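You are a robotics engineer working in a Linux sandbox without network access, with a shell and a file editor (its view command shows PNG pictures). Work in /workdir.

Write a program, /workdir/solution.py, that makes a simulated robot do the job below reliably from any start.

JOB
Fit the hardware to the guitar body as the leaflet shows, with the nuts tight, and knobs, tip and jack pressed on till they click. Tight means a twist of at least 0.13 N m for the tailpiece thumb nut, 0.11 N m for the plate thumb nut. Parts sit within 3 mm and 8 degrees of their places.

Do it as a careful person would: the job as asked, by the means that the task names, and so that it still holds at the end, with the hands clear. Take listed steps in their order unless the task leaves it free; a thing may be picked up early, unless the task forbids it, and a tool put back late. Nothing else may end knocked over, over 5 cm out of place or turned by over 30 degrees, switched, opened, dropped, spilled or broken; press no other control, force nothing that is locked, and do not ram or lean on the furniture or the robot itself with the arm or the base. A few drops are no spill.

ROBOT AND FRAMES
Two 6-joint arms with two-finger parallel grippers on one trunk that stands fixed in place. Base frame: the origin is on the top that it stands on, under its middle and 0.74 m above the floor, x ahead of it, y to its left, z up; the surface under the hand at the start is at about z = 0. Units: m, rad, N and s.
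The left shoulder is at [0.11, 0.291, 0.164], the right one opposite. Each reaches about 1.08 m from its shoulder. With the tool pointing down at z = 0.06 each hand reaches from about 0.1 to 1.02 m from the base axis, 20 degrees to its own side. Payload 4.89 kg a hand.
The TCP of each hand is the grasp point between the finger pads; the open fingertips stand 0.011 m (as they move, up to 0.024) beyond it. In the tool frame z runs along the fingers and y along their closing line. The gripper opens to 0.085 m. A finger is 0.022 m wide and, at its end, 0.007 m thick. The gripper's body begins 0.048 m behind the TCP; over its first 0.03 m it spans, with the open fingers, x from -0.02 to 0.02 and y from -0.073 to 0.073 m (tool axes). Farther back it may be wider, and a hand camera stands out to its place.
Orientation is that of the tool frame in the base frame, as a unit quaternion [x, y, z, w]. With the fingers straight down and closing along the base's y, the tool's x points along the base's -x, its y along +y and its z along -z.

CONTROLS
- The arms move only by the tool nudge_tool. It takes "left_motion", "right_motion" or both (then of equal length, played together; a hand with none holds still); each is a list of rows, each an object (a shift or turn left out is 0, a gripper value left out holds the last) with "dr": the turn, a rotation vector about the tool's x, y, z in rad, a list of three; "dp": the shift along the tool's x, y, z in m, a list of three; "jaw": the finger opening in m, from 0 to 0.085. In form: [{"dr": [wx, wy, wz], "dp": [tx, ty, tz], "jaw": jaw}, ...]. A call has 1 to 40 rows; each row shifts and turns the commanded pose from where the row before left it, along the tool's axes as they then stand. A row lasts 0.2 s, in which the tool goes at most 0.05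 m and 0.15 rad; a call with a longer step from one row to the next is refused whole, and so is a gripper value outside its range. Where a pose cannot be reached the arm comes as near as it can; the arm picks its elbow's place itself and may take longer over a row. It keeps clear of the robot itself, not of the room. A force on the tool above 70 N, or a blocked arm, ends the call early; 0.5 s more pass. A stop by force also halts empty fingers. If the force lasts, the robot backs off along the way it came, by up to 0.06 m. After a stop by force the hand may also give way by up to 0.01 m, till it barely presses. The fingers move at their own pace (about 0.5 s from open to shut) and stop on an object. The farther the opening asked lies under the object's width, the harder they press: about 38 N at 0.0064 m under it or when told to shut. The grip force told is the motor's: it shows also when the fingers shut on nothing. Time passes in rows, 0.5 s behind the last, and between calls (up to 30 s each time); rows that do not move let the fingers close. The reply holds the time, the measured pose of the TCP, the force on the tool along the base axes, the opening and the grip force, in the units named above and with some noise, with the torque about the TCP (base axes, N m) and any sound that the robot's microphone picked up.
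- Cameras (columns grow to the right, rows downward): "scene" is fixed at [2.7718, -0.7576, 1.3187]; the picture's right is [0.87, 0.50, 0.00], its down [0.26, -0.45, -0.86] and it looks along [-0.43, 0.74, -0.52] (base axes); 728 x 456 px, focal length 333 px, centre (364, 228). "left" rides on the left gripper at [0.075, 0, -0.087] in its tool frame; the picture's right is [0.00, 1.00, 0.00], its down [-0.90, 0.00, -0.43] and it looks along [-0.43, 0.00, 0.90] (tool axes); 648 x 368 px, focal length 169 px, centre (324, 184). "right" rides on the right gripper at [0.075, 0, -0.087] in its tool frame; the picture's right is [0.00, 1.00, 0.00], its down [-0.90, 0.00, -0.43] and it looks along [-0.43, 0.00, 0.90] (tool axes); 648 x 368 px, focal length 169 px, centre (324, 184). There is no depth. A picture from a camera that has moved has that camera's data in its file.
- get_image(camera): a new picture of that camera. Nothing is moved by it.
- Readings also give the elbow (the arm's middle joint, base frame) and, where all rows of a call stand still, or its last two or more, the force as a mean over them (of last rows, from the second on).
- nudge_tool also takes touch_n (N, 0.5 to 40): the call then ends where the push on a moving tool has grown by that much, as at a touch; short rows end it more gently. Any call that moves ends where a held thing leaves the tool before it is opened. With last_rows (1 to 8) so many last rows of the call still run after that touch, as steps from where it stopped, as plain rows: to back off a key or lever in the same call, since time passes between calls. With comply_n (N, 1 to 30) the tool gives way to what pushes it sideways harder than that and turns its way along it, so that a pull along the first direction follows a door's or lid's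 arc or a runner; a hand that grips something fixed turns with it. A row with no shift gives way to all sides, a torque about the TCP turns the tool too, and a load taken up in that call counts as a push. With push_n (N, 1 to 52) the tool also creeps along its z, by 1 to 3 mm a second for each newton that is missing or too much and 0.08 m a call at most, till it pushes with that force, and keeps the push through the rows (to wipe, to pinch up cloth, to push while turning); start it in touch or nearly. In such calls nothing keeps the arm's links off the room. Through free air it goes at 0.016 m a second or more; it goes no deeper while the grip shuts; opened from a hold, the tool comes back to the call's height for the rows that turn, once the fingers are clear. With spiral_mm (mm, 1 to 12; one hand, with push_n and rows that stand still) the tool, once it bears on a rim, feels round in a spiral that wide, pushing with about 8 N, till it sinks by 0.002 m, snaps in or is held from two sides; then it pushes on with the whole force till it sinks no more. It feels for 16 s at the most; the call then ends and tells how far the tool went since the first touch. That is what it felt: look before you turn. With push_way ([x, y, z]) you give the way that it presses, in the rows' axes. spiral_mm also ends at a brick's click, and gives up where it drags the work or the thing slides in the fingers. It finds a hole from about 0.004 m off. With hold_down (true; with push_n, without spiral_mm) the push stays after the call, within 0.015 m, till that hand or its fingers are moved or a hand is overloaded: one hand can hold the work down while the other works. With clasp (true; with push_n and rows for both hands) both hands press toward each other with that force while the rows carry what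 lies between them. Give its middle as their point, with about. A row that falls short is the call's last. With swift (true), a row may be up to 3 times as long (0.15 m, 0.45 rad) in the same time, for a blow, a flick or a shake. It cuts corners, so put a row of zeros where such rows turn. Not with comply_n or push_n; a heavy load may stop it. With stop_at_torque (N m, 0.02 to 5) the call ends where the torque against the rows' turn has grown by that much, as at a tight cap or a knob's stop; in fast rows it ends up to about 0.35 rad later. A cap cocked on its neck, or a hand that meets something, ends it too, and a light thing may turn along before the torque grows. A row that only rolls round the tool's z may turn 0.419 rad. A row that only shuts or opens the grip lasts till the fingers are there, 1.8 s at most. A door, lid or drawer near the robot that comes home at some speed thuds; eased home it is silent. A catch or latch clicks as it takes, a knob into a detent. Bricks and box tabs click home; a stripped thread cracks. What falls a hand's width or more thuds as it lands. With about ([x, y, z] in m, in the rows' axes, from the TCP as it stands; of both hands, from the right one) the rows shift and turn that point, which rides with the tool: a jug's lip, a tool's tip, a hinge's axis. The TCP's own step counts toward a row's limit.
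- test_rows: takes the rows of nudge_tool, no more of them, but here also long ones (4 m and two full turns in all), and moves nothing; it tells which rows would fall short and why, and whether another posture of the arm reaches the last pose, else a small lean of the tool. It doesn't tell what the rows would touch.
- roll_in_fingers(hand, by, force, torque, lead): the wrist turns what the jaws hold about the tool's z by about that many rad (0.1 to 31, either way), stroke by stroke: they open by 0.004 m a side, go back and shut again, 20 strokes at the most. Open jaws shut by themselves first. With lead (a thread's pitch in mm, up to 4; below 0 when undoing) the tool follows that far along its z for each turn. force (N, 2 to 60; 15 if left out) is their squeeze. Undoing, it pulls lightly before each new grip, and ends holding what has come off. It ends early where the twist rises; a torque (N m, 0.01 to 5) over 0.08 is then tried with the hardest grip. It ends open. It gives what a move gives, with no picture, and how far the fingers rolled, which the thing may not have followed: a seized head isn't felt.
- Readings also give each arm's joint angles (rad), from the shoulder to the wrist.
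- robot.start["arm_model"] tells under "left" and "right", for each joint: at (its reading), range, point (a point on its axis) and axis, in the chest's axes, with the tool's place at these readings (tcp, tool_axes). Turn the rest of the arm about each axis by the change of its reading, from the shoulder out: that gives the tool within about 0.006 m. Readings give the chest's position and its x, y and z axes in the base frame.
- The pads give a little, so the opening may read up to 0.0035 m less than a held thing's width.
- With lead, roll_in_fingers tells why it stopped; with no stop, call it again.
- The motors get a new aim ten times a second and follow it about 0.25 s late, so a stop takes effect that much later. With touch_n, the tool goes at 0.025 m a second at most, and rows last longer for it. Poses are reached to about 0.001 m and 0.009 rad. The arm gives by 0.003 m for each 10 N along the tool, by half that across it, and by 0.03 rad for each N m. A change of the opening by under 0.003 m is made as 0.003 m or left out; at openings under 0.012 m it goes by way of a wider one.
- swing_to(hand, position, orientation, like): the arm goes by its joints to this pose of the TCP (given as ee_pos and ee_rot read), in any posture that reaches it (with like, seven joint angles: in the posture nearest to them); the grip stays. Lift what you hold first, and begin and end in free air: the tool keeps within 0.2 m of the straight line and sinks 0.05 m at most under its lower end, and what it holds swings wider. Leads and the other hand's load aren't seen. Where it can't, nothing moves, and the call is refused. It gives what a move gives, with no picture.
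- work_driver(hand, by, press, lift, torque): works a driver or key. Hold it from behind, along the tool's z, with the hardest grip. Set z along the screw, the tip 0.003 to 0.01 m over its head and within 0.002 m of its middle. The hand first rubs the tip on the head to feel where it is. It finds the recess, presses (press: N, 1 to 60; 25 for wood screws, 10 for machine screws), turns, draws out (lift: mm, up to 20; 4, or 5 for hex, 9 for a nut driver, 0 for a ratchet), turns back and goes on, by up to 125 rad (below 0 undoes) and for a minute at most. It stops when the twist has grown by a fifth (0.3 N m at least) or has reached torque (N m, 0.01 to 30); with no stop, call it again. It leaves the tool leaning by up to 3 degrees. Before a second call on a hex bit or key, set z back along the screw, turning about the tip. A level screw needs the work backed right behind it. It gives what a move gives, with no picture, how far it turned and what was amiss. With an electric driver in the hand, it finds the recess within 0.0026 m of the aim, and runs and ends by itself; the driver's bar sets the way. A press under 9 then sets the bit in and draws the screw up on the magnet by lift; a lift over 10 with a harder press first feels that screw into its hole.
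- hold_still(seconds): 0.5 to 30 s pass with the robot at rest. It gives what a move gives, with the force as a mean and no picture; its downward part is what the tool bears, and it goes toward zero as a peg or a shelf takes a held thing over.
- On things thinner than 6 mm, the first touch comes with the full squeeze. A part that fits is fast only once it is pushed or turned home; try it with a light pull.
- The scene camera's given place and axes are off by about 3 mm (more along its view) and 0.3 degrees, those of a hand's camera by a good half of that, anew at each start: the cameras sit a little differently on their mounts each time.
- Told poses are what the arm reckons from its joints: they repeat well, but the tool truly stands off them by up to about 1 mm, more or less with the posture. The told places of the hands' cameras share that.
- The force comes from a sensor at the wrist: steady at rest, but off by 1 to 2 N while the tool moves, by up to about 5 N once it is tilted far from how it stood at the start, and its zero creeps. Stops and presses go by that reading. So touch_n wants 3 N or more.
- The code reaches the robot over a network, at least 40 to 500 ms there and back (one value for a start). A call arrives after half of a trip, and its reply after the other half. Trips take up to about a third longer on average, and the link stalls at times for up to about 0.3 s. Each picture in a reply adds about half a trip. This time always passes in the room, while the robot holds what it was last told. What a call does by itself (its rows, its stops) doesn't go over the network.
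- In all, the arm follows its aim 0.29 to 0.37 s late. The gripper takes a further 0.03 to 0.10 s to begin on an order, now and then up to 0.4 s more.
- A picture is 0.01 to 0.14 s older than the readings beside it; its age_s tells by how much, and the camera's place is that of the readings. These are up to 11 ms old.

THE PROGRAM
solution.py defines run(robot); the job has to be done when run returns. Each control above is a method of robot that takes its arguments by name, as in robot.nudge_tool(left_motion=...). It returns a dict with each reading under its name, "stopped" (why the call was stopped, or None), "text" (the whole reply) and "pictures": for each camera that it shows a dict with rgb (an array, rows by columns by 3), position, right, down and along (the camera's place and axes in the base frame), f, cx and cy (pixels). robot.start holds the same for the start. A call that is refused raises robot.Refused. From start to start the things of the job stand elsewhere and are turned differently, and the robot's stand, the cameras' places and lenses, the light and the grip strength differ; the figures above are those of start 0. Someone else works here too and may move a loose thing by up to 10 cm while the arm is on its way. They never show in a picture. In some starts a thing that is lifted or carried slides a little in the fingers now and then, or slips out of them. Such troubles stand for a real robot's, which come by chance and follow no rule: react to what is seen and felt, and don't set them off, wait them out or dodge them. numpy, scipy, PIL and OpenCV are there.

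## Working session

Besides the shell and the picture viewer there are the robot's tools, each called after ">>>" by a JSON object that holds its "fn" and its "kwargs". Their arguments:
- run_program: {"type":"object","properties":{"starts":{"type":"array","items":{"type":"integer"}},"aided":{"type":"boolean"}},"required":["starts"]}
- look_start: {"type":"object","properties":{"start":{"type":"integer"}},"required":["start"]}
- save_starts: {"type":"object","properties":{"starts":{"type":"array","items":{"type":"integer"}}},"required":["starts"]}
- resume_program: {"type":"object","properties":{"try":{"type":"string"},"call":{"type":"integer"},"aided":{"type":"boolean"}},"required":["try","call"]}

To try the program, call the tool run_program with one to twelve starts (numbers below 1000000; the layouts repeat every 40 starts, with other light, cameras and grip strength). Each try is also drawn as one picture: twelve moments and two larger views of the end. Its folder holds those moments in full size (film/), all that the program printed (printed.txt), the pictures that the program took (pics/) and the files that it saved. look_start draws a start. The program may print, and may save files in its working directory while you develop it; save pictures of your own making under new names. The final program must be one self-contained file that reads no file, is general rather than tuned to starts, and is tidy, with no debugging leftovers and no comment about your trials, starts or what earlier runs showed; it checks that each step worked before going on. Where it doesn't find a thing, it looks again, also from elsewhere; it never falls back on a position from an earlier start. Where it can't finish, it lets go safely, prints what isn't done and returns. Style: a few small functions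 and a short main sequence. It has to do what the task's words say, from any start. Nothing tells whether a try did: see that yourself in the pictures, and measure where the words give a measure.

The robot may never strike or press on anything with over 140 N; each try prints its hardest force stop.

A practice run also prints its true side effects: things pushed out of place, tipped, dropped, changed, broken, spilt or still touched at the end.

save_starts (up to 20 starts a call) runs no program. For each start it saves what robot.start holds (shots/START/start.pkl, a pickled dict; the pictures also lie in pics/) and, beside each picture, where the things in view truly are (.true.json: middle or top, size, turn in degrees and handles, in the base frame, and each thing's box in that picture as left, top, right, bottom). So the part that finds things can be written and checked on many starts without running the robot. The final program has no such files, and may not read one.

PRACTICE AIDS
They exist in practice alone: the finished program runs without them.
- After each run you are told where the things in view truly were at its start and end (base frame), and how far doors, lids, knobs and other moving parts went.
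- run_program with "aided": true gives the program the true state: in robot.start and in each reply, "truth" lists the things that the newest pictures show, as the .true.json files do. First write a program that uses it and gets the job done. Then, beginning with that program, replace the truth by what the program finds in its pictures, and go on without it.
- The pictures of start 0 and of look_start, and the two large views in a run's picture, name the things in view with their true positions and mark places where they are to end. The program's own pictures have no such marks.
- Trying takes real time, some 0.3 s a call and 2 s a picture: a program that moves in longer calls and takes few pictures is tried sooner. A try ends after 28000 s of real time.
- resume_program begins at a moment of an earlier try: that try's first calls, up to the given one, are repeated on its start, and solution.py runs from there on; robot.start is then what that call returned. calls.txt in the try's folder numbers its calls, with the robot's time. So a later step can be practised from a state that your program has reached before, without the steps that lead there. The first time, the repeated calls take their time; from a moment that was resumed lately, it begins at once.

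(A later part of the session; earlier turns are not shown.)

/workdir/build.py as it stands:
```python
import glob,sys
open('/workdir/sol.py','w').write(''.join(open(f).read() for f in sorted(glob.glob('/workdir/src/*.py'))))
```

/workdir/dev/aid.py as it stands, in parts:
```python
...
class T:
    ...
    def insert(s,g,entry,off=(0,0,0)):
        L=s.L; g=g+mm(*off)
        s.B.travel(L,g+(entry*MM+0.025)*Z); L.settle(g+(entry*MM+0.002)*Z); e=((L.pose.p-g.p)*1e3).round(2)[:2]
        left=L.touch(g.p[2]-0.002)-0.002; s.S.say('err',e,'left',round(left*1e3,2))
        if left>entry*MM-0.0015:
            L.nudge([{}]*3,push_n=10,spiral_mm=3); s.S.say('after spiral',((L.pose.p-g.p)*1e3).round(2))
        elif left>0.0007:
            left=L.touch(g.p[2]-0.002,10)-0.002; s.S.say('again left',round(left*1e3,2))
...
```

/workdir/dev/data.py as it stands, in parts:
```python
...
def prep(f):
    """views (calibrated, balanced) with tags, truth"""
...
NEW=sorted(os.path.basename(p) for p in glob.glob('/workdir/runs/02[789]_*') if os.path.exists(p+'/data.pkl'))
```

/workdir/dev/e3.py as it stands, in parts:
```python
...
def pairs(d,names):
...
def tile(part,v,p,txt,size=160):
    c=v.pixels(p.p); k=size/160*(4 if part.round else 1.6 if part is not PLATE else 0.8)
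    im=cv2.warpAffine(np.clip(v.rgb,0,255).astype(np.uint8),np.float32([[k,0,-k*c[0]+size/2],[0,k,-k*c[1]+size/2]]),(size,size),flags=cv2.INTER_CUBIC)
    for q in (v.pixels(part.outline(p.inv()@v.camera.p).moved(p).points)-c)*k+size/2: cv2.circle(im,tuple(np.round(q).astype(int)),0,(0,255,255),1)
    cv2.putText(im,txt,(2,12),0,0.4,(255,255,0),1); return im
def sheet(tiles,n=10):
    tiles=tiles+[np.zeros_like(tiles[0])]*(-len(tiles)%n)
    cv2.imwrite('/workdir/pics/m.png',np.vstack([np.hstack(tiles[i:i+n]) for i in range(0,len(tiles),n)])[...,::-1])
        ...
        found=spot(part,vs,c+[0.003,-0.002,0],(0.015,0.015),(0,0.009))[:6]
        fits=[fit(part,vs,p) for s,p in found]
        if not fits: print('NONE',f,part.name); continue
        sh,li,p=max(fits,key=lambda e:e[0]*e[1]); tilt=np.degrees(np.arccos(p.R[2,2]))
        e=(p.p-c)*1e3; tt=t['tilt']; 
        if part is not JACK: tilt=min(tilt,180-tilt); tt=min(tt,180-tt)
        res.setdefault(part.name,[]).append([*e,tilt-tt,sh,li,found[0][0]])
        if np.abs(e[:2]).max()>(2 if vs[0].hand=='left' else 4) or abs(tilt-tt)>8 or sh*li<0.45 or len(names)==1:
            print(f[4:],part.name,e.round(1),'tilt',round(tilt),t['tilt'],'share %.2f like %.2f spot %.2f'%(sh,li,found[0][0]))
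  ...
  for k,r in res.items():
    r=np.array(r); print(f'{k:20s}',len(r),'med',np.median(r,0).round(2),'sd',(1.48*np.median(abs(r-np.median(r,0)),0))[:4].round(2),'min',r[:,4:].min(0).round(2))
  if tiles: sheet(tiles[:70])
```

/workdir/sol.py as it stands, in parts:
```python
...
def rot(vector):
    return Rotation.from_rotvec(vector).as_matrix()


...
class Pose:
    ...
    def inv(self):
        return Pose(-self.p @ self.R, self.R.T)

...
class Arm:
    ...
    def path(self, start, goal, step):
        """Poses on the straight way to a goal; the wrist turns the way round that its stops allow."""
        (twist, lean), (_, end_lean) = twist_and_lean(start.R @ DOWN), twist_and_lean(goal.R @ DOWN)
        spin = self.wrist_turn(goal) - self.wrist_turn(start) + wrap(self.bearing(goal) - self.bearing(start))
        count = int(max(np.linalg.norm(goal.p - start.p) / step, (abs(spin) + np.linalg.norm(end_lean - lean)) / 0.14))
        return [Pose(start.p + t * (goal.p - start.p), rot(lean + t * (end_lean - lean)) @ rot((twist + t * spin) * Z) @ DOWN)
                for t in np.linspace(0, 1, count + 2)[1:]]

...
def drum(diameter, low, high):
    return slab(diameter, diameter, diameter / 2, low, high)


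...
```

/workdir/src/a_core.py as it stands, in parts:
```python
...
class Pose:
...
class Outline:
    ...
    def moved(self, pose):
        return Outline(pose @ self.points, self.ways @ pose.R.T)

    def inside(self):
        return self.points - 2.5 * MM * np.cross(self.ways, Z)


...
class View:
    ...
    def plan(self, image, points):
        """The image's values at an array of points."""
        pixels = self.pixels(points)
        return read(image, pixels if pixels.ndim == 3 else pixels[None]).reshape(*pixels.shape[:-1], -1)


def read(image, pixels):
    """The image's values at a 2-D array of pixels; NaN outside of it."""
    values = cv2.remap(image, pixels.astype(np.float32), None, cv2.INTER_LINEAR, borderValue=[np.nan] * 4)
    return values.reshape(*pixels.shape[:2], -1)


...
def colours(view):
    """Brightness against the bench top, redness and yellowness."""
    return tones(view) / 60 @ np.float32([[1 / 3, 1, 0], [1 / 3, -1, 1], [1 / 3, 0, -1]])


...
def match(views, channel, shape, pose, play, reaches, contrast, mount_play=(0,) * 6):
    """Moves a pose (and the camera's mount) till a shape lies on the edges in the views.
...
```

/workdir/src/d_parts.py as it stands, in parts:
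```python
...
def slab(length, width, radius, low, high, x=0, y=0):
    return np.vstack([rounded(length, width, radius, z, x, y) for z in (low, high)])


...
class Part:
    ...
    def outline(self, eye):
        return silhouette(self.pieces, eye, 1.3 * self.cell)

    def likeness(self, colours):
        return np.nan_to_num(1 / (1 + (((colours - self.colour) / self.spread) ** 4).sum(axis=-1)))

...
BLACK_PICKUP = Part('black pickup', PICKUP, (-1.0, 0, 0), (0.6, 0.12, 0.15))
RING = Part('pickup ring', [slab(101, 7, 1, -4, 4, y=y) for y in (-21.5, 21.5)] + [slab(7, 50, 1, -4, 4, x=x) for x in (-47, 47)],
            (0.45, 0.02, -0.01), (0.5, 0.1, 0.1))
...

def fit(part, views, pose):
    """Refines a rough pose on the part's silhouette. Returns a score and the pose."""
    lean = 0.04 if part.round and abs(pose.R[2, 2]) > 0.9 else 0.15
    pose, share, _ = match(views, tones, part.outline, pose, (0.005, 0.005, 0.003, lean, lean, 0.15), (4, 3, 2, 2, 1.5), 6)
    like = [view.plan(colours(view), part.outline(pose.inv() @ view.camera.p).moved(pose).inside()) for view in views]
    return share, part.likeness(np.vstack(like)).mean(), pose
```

View /workdir/pics/m.png

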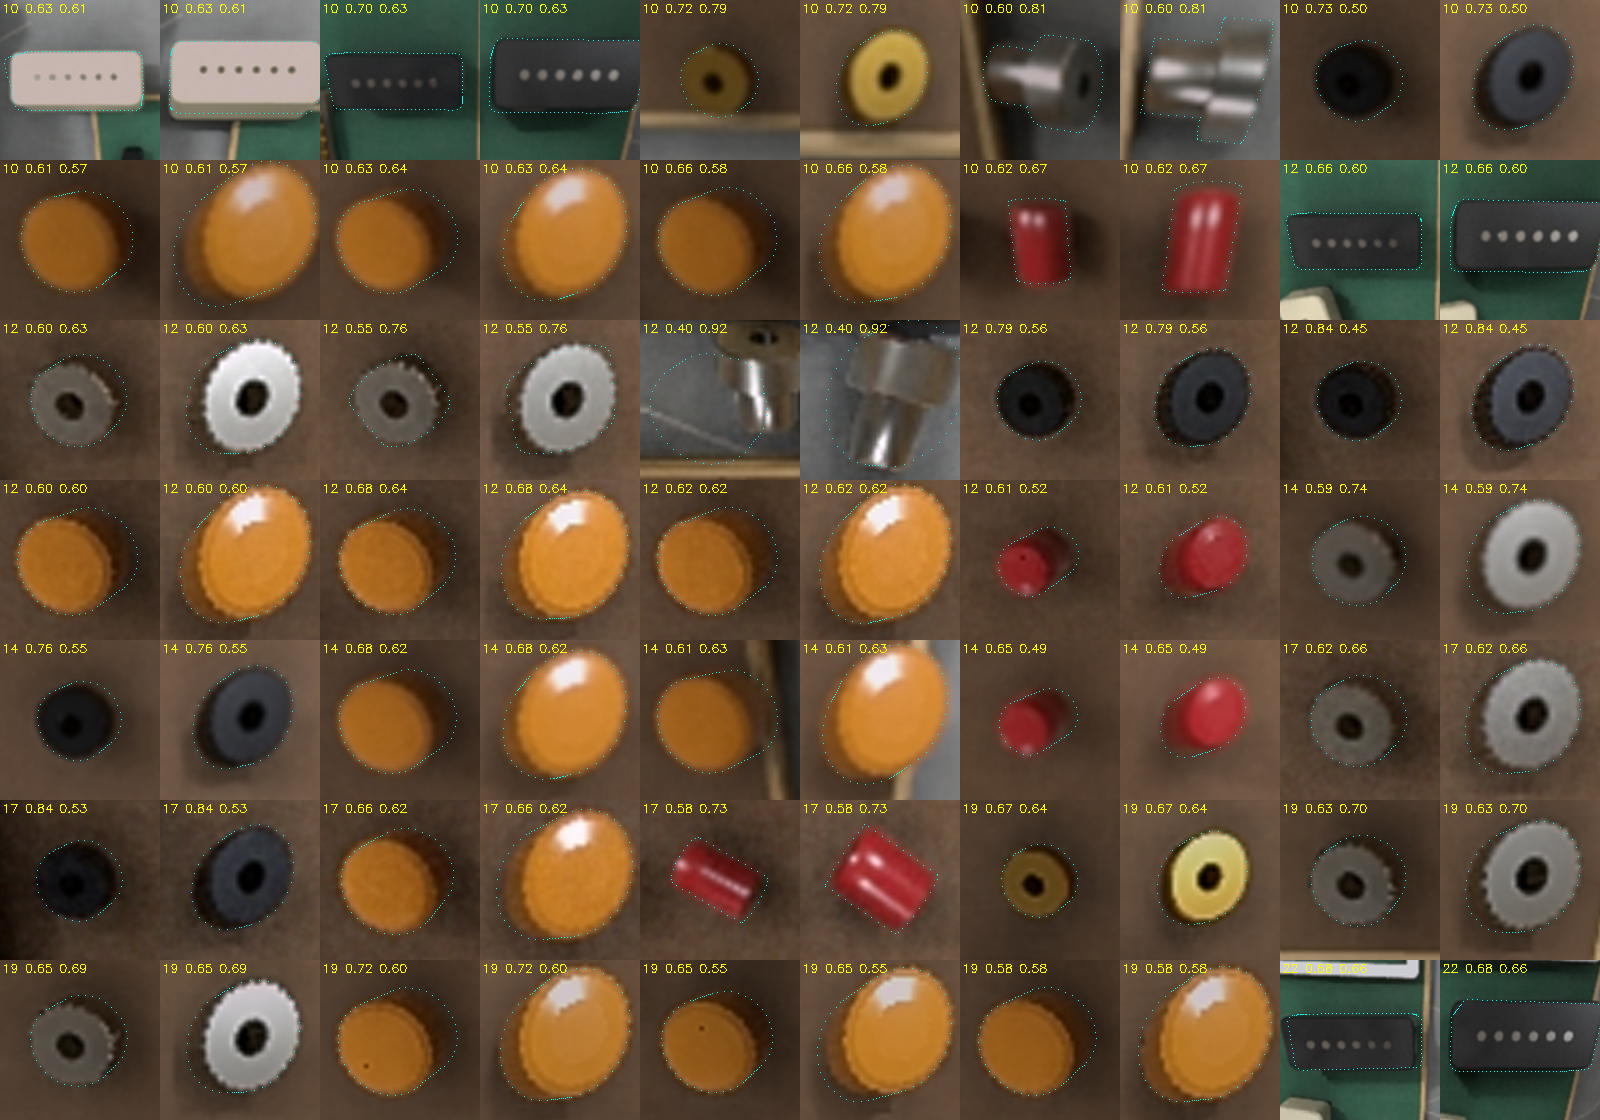

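```bash
cd /workdir && python3 - <<'E'
s=open('src/d_parts.py').read()
a=s.index('def fit(')
s=s[:a]+'''def fit(part, views, pose):
    """Refines a rough pose on the rim of the face that is up, or on the silhouette of a lying round part."""
    rim = part.outline(0.25 * np.round(pose.R[2]))
    shape = part.outline if part.round and abs(pose.R[2, 2]) < 0.7 else lambda eye: rim
    lean = 0.1 if part.round else 0.2
    pose, share, _ = match(views, tones, shape, pose, (0.005, 0.005, 0.004, lean, lean, 0.2), (4, 3, 3, 2, 2, 1.5), 6)
    like = [view.plan(colours(view), shape(pose.inv() @ view.camera.p).moved(pose).inside()) for view in views]
    return share, part.likeness(np.vstack(like)).mean(), pose
'''
s=s.replace("[slab(101, 7, 1, -4, 4, y=y) for y in (-21.5, 21.5)] + [slab(7, 50, 1, -4, 4, x=x) for x in (-47, 47)]",
"[slab(101, 7, 1, 3.9, 4, y=y) for y in (-21.5, 21.5)] + [slab(7, 50, 1, 3.9, 4, x=x) for x in (-47, 47)] + [slab(3, 3, 1, -4, 4, x=47)]")
open('src/d_parts.py','w').write(s)
s=open('dev/e3.py').read()
s=s.replace("part.outline(p.inv()@v.camera.p)","part.outline(p.inv()@v.camera.p if part.round and abs(p.R[2,2])<0.7 else 0.25*np.round(p.R[2]))")
s=s.replace("        fits=[fit(","        if part.round: found+=[(0,Pose([*q.p[:2],fl+min(part.size[0]/2,0.009)],rot(a*Z)@rot(1.45*Y))) for _,q in found[:1] for fl in (0,0.009) for a in np.arange(12)*np.pi/6]\n        fits=[fit(")
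s=s.replace("res={};","res={}; off={};").replace("        e=(p.p-c)*1e3;","        e=(p.p-c)*1e3; off.setdefault((f,vs[0].hand),[]).append(e);").replace("if np.abs(e[:2]).max()>(2 if vs[0].hand=='left' else 4)","if np.abs(e).max()>(3 if vs[0].hand=='left' else 5)")
s=s.replace("res.setdefault(part.name,[]).append([*e,tilt-tt,sh,li,found[0][0]])","res.setdefault(part.name,[]).append([*e,tilt-tt,sh,li,found[0][0],(f,vs[0].hand)])")
s=s.replace("    r=np.array(r); print","    r=np.array([[*(np.array(x[:3])-np.median(off[x[-1]],0)*[1,1,0]),*x[3:-1]] for x in r]); print")
open('dev/e3.py','w').write(s)
E
python3 build.py; export OMP_NUM_THREADS=1 OPENBLAS_NUM_THREADS=1; time python3 dev/e3.py
```

```text
start10 cream pickup [-1.1 -0.6  2. ] tilt 24 26 share 0.93 like 0.44 spot 0.44
start10 black pickup [ 0.6 -1.   1.5] tilt 13 0 share 0.61 like 0.95 spot 0.56
start10 guitar bridge [ 0.  -4.4 -9.7] tilt 29 0 share 0.64 like 0.82 spot 0.63
start10 control plate [-0.8 -0.9  1. ] tilt 11 0 share 0.73 like 0.94 spot 0.78
start10 plate thumb nut [-0.7 -1.6 -1.9] tilt 9 0 share 0.94 like 0.84 spot 0.61
start10 plate thumb nut [-0.4 -1.7 -2. ] tilt 9 0 share 0.85 like 0.72 spot 0.54
start10 switch tip [ 2.7 -2.7 -6.6] tilt 7 90 share 0.54 like 0.96 spot 0.36
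start12 black pickup [ 2.   1.8 -0.1] tilt 13 0 share 0.66 like 0.90 spot 0.67
start12 barrel jack [1.6 4.  2. ] tilt 164 75 share 0.52 like 0.78 spot 0.25
start12 plate thumb nut [ 0.9  0.3 -1.6] tilt 9 0 share 0.87 like 0.71 spot 0.55
start12 switch tip [ 0.   0.9 -2.9] tilt 9 0 share 0.76 like 0.93 spot 0.55
start14 plate thumb nut [-0.8  0.8 -1. ] tilt 11 0 share 0.76 like 0.93 spot 0.64
start14 plate thumb nut [-0.5 -0.1 -1.6] tilt 8 0 share 0.85 like 0.85 spot 0.65
start14 switch tip [-0.4  1.1 -2.9] tilt 9 0 share 0.65 like 0.93 spot 0.54
start17 plate thumb nut [ 1.5  0.7 -2.3] tilt 10 0 share 0.81 like 0.92 spot 0.67
start17 guitar knob [ 1.3  0.5 -3.1] tilt 1 0 share 0.91 like 0.89 spot 0.71
start17 switch tip [-0.2 -2.6 -8.3] tilt 2 90 share 0.61 like 0.85 spot 0.32
start19 black pickup [ 3.6 -0.2  0.1] tilt 17 0 share 0.73 like 0.92 spot 0.57
start19 bridge collar [-0.6 -1.6 -0.2] tilt 11 0 share 0.83 like 0.93 spot 0.72
start19 bridge collar [ 0.1 -1.4 -1.5] tilt 8 0 share 0.83 like 0.76 spot 0.60
start19 plate thumb nut [ 0.3 -1.3 -1.5] tilt 9 0 share 0.84 like 0.88 spot 0.66
start19 guitar knob [ 0.  -1.5 -3.2] tilt 3 0 share 0.99 like 0.85 spot 0.70
start22 plate thumb nut [ 0.3 -0.9 -2.3] tilt 10 0 share 0.85 like 0.90 spot 0.66
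start22 plate thumb nut [ 0.1 -0.7 -2.5] tilt 9 0 share 0.90 like 0.94 spot 0.65
start22 guitar knob [-0.2 -1.6 -3.1] tilt 3 0 share 0.99 like 0.90 spot 0.72
start30 black pickup [ 3.8 -0.7 -1.9] tilt 13 0 share 0.70 like 0.93 spot 0.59
start30 tailpiece [ 2.6 -0.9 -1.9] tilt 10 0 share 0.85 like 0.96 spot 0.69
start30 barrel jack [1.2 2.9 2.3] tilt 165 75 share 0.48 like 0.90 spot 0.21
start30 plate thumb nut [-0.3 -1.9 -1.2] tilt 9 0 share 0.84 like 0.93 spot 0.69
start30 guitar knob [-0.3 -1.8 -3.2] tilt 3 0 share 0.97 like 0.87 spot 0.68
start30 guitar knob [-0.1 -1.9 -3. ] tilt 2 0 share 0.92 like 0.83 spot 0.67
start30 switch tip [ 3.1 -1.4 -3.1] tilt 3 90 share 0.54 like 0.88 spot 0.37
start36 black pickup [ 2.   1.5 -0.3] tilt 18 0 share 0.70 like 0.91 spot 0.61
start36 guitar bridge [-6.1  1.3 -0. ] tilt 8 0 share 0.75 like 0.85 spot 0.32
start36 barrel jack [3.  8.2 3.6] tilt 163 75 share 0.45 like 0.95 spot 0.26
start36 plate thumb nut [-0.   1.1 -2.1] tilt 10 0 share 0.92 like 0.80 spot 0.59
start36 guitar knob [-0.   0.9 -3.5] tilt 1 0 share 0.94 like 0.90 spot 0.71
start36 switch tip [ 0.9  0.3 -1. ] tilt 75 90 share 0.65 like 0.66 spot 0.34
start38 black pickup [ 1.2  0.3 -3.7] tilt 10 0 share 0.78 like 0.95 spot 0.57
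start38 bridge collar [ 0.4  1.8 -0.8] tilt 10 0 share 0.81 like 0.95 spot 0.69
start38 tailpiece thumb nut [-0.6  0.4 -1.4] tilt 10 0 share 0.75 like 0.92 spot 0.69
start38 barrel jack [ 5.  -2.9 12.5] tilt 167 75 share 0.48 like 0.96 spot 0.28
start38 plate thumb nut [-0.3  0.9 -1.4] tilt 9 0 share 0.79 like 0.91 spot 0.64
start38 plate thumb nut [-0.2  1.  -0.9] tilt 9 0 share 0.82 like 0.87 spot 0.62
start38 guitar knob [-0.   0.8 -3.1] tilt 2 0 share 0.99 like 0.87 spot 0.69
start38 switch tip [-1.9  2.2 -3.2] tilt 6 90 share 0.61 like 0.93 spot 0.31
start39 black pickup [ 2.9 -1.  -0.1] tilt 15 0 share 0.73 like 0.87 spot 0.49
start5 bridge collar [-0.3 -1.9 -0.7] tilt 11 0 share 0.81 like 0.94 spot 0.73
start5 barrel jack [ 9.2 -9.9  8.1] tilt 16 75 share 0.32 like 0.88 spot 0.32
start5 guitar knob [ 0.  -1.7 -3.2] tilt 3 0 share 0.91 like 0.90 spot 0.70
start5 guitar knob [ 0.4 -0.9 -3.1] tilt 2 0 share 0.88 like 0.88 spot 0.67
start5 guitar knob [-0.  -1.7 -3. ] tilt 2 0 share 0.92 like 0.88 spot 0.70
start5 switch tip [-0.2 -2.9 -3.7] tilt 15 0 share 0.87 like 0.89 spot 0.51
cream pickup         11 med [-0.46  0.4  -0.45  1.86  0.74  0.97  0.76] sd [0.66 0.42 1.41 1.34] min [0.65 0.44 0.44]
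black pickup         12 med [ 2.21  0.01 -0.93 11.44  0.73  0.95  0.58] sd [1.32 0.45 1.33 6.36] min [0.61 0.87 0.49]
pickup ring          24 med [-0.24 -0.    0.78  0.53  0.88  0.99  0.74] sd [0.69 0.63 0.77 0.35] min [0.5  0.86 0.68]
tailpiece            12 med [ 0.59 -0.14 -1.51  2.87  0.86  0.96  0.7 ] sd [1.01 0.81 0.79 2.43] min [0.7  0.85 0.55]
guitar bridge        12 med [-0.71 -0.38 -0.89  1.    0.75  0.91  0.52] sd [1.62 0.56 0.93 2.42] min [0.64 0.82 0.32]
control plate        10 med [-0.05  0.72  0.37  4.55  0.79  0.95  0.76] sd [0.08 0.42 0.65 3.29] min [0.73 0.93 0.51]
bridge collar        20 med [ 0.03 -0.03 -0.8   6.34  0.83  0.94  0.71] sd [0.28 0.18 0.43 1.63] min [0.76 0.76 0.6 ]
tailpiece thumb nut  20 med [-0.11 -0.01 -1.87  6.15  0.87  0.97  0.79] sd [0.22 0.08 0.46 1.44] min [0.67 0.88 0.63]
barrel jack          10 med [0.91 0.05 1.2  6.44 0.54 0.89 0.24] sd [ 0.97  3.09  3.11 53.74] min [0.32 0.78 0.2 ]
plate thumb nut      20 med [ 0.01  0.3  -1.59  8.61  0.83  0.89  0.64] sd [0.24 0.29 0.61 1.32] min [0.66 0.71 0.54]
guitar knob          25 med [-0.05 -0.1  -2.9   1.85  0.92  0.89  0.72] sd [0.13 0.14 0.32 0.59] min [0.81 0.83 0.67]
switch tip           10 med [-0.04 -0.14 -3.01 -9.83  0.63  0.89  0.35] sd [ 1.28  0.96  1.96 32.57] min [0.54 0.66 0.31]
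real	0m56.572s
user	0m56.318s
sys	0m0.224s
```

View /workdir/pics/m.png

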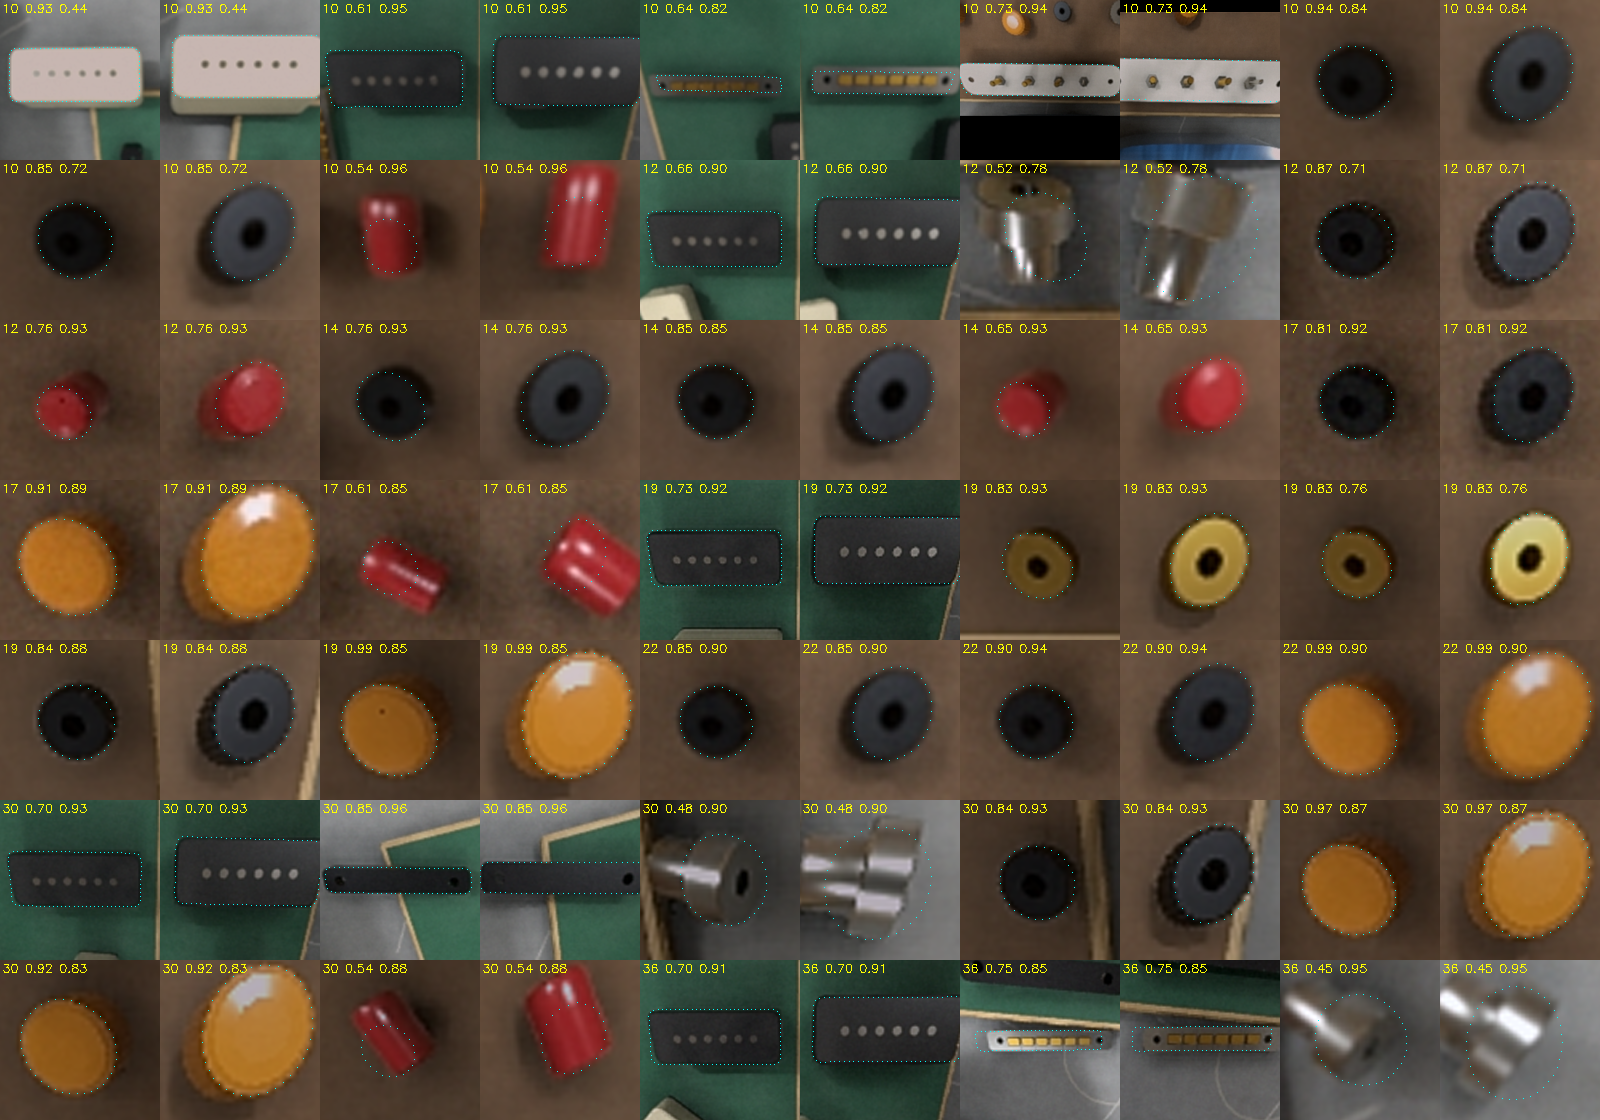

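```bash
cd /workdir && cat > dev/e4.py <<'E'
import sys; sys.path.insert(0,'/workdir/dev')
from e3 import *
def chroma(view): return colours(view)*np.float32([100,170,170])
def jack(D=21,d=13,s=2,c=0.5,top=10.5,low=-10.5): return [np.vstack([drum(D,s,top-c),drum(D-2*c,s,top)]),drum(d,low,s)]
def tip(D=12,c=2.0,h=8.5): return [np.vstack([drum(D,-h,h-c),drum(D-0.6*c,-h,h-0.3*c),drum(D-2*c,-h,h)])]
part=globals()[sys.argv[1]]; cases=[]
for f in NEW:
    d=prep(f)
    for _,vs,t in pairs(d,[part]):
        if 30<t['tilt']<150: cases.append((f,vs,t,[v for v in d['views'] if v.tag=='more '+part.name]))
    del d
tiles=[]; best=[]
if part is TIP: part.pieces=tip()
for f,vs,t,more in cases:
    r=[]
    for a in np.arange(18)*np.pi/9:
        p,sh,_=match(vs+more,chroma,part.outline,Pose(t['centre'],rot(a*Z)@rot(np.radians(t['tilt'])*Y)),(0.003,0.003,0.002,0.1,0.1,0.2),(3,2,2,1.5),6); r.append((sh,p))
    r.sort(key=lambda e:-e[0]); sh,p=r[0]; best.append(p)
    other=max(s for s,q in r if q.R[:,2]@p.R[:,2]<0.8)
    print(f,((p.p-t['centre'])*1e3).round(1),'tilt',round(np.degrees(np.arccos(p.R[2,2]))),'dir',round(np.degrees(np.arctan2(p.R[1,2],p.R[0,2]))),'share %.2f other %.2f'%(sh,other))
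    tiles+=[tile(part,v,p,f'{f[9:]} {sh:.2f}',200) for v in (vs+more)[:4]]
sheet(tiles,8)
def total(pieces,ch=chroma):
    part.pieces=pieces
    return np.mean([match(vs+more,ch,part.outline,p,(0.003,0.003,0.002,0.1,0.1,0.2),(2,2,1.5),6)[1] for (f,vs,t,more),p in zip(cases,best)]).round(3)
if part is JACK:
    print('tones',total(jack(),tones))
    for k,vals in dict(D=(20,20.5,21,21.5,22),d=(12,12.5,13,13.5,14),s=(1,1.5,2,2.5,3),c=(0,0.5,1,1.5),low=(-11.5,-11,-10.5,-10)).items(): print(k,[(v,float(total(jack(**{k:v})))) for v in vals])
else:
    print('tones',total(tip(),tones))
    for k,vals in dict(D=(11,11.5,12,12.5),c=(0,1,2,3,4),h=(7.5,8,8.5,9)).items(): print(k,[(v,float(total(tip(**{k:v})))) for v in vals])
E
export OMP_NUM_THREADS=1 OPENBLAS_NUM_THREADS=1; python3 dev/e4.py TIP; cp pics/m.png pics/m2.png; python3 dev/e4.py JACK
```

```text
027_start10 [-0.5 -2.3  0.5] tilt 90 dir -1 share 0.79 other 0.75
027_start17 [ 1.5  0.6 -0.5] tilt 90 dir -119 share 0.72 other 0.71
027_start19 [ 0.3 -1.6 -0.4] tilt 90 dir -129 share 0.77 other 0.73
027_start22 [ 0.2 -0.9  0.4] tilt 93 dir 53 share 0.67 other 0.67
027_start30 [-0.1 -1.7 -0.4] tilt 90 dir -150 share 0.83 other 0.80
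027_start36 [ 0.2  0.7 -0.3] tilt 94 dir 137 share 0.74 other 0.73
027_start38 [-0.8  1.3 -0.1] tilt 90 dir 151 share 0.69 other 0.68
tones 0.638
D [(11, 0.854), (11.5, 0.812), (12, 0.706), (12.5, 0.57)]
c [(0, 0.586), (1, 0.638), (2, 0.706), (3, 0.784), (4, 0.828)]
h [(7.5, 0.794), (8, 0.848), (8.5, 0.706), (9, 0.633)]
027_start10 [ 0.1 -2.2  0.2] tilt 76 dir 86 share 0.54 other 0.38
027_start12 [ 0.5  0.3 -1. ] tilt 76 dir 171 share 0.64 other 0.40
027_start17 [ 1.4 -0.1 -0.4] tilt 80 dir 91 share 0.47 other 0.39
027_start19 [ 0.5 -1.4 -0.9] tilt 77 dir 169 share 0.64 other 0.37
027_start22 [ 0.2 -1.2 -0.9] tilt 77 dir 93 share 0.62 other 0.39
027_start30 [ 0.4 -1.9 -0.5] tilt 72 dir 83 share 0.63 other 0.39
027_start36 [ 0.5  1.3 -2.1] tilt 75 dir 57 share 0.61 other 0.37
027_start38 [ 0.3  0.7 -1.6] tilt 76 dir 91 share 0.60 other 0.35
027_start5 [ 0.2 -1.4 -1.6] tilt 76 dir -150 share 0.62 other 0.34
tones 0.545
D [(20, 0.597), (20.5, 0.611), (21, 0.606), (21.5, 0.573), (22, 0.53)]
d [(12, 0.589), (12.5, 0.593), (13, 0.606), (13.5, 0.602), (14, 0.577)]
s [(1, 0.563), (1.5, 0.597), (2, 0.606), (2.5, 0.568), (3, 0.555)]
c [(0, 0.589), (0.5, 0.606), (1, 0.603), (1.5, 0.599)]
low [(-11.5, 0.556), (-11, 0.563), (-10.5, 0.606), (-10, 0.646)]
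```

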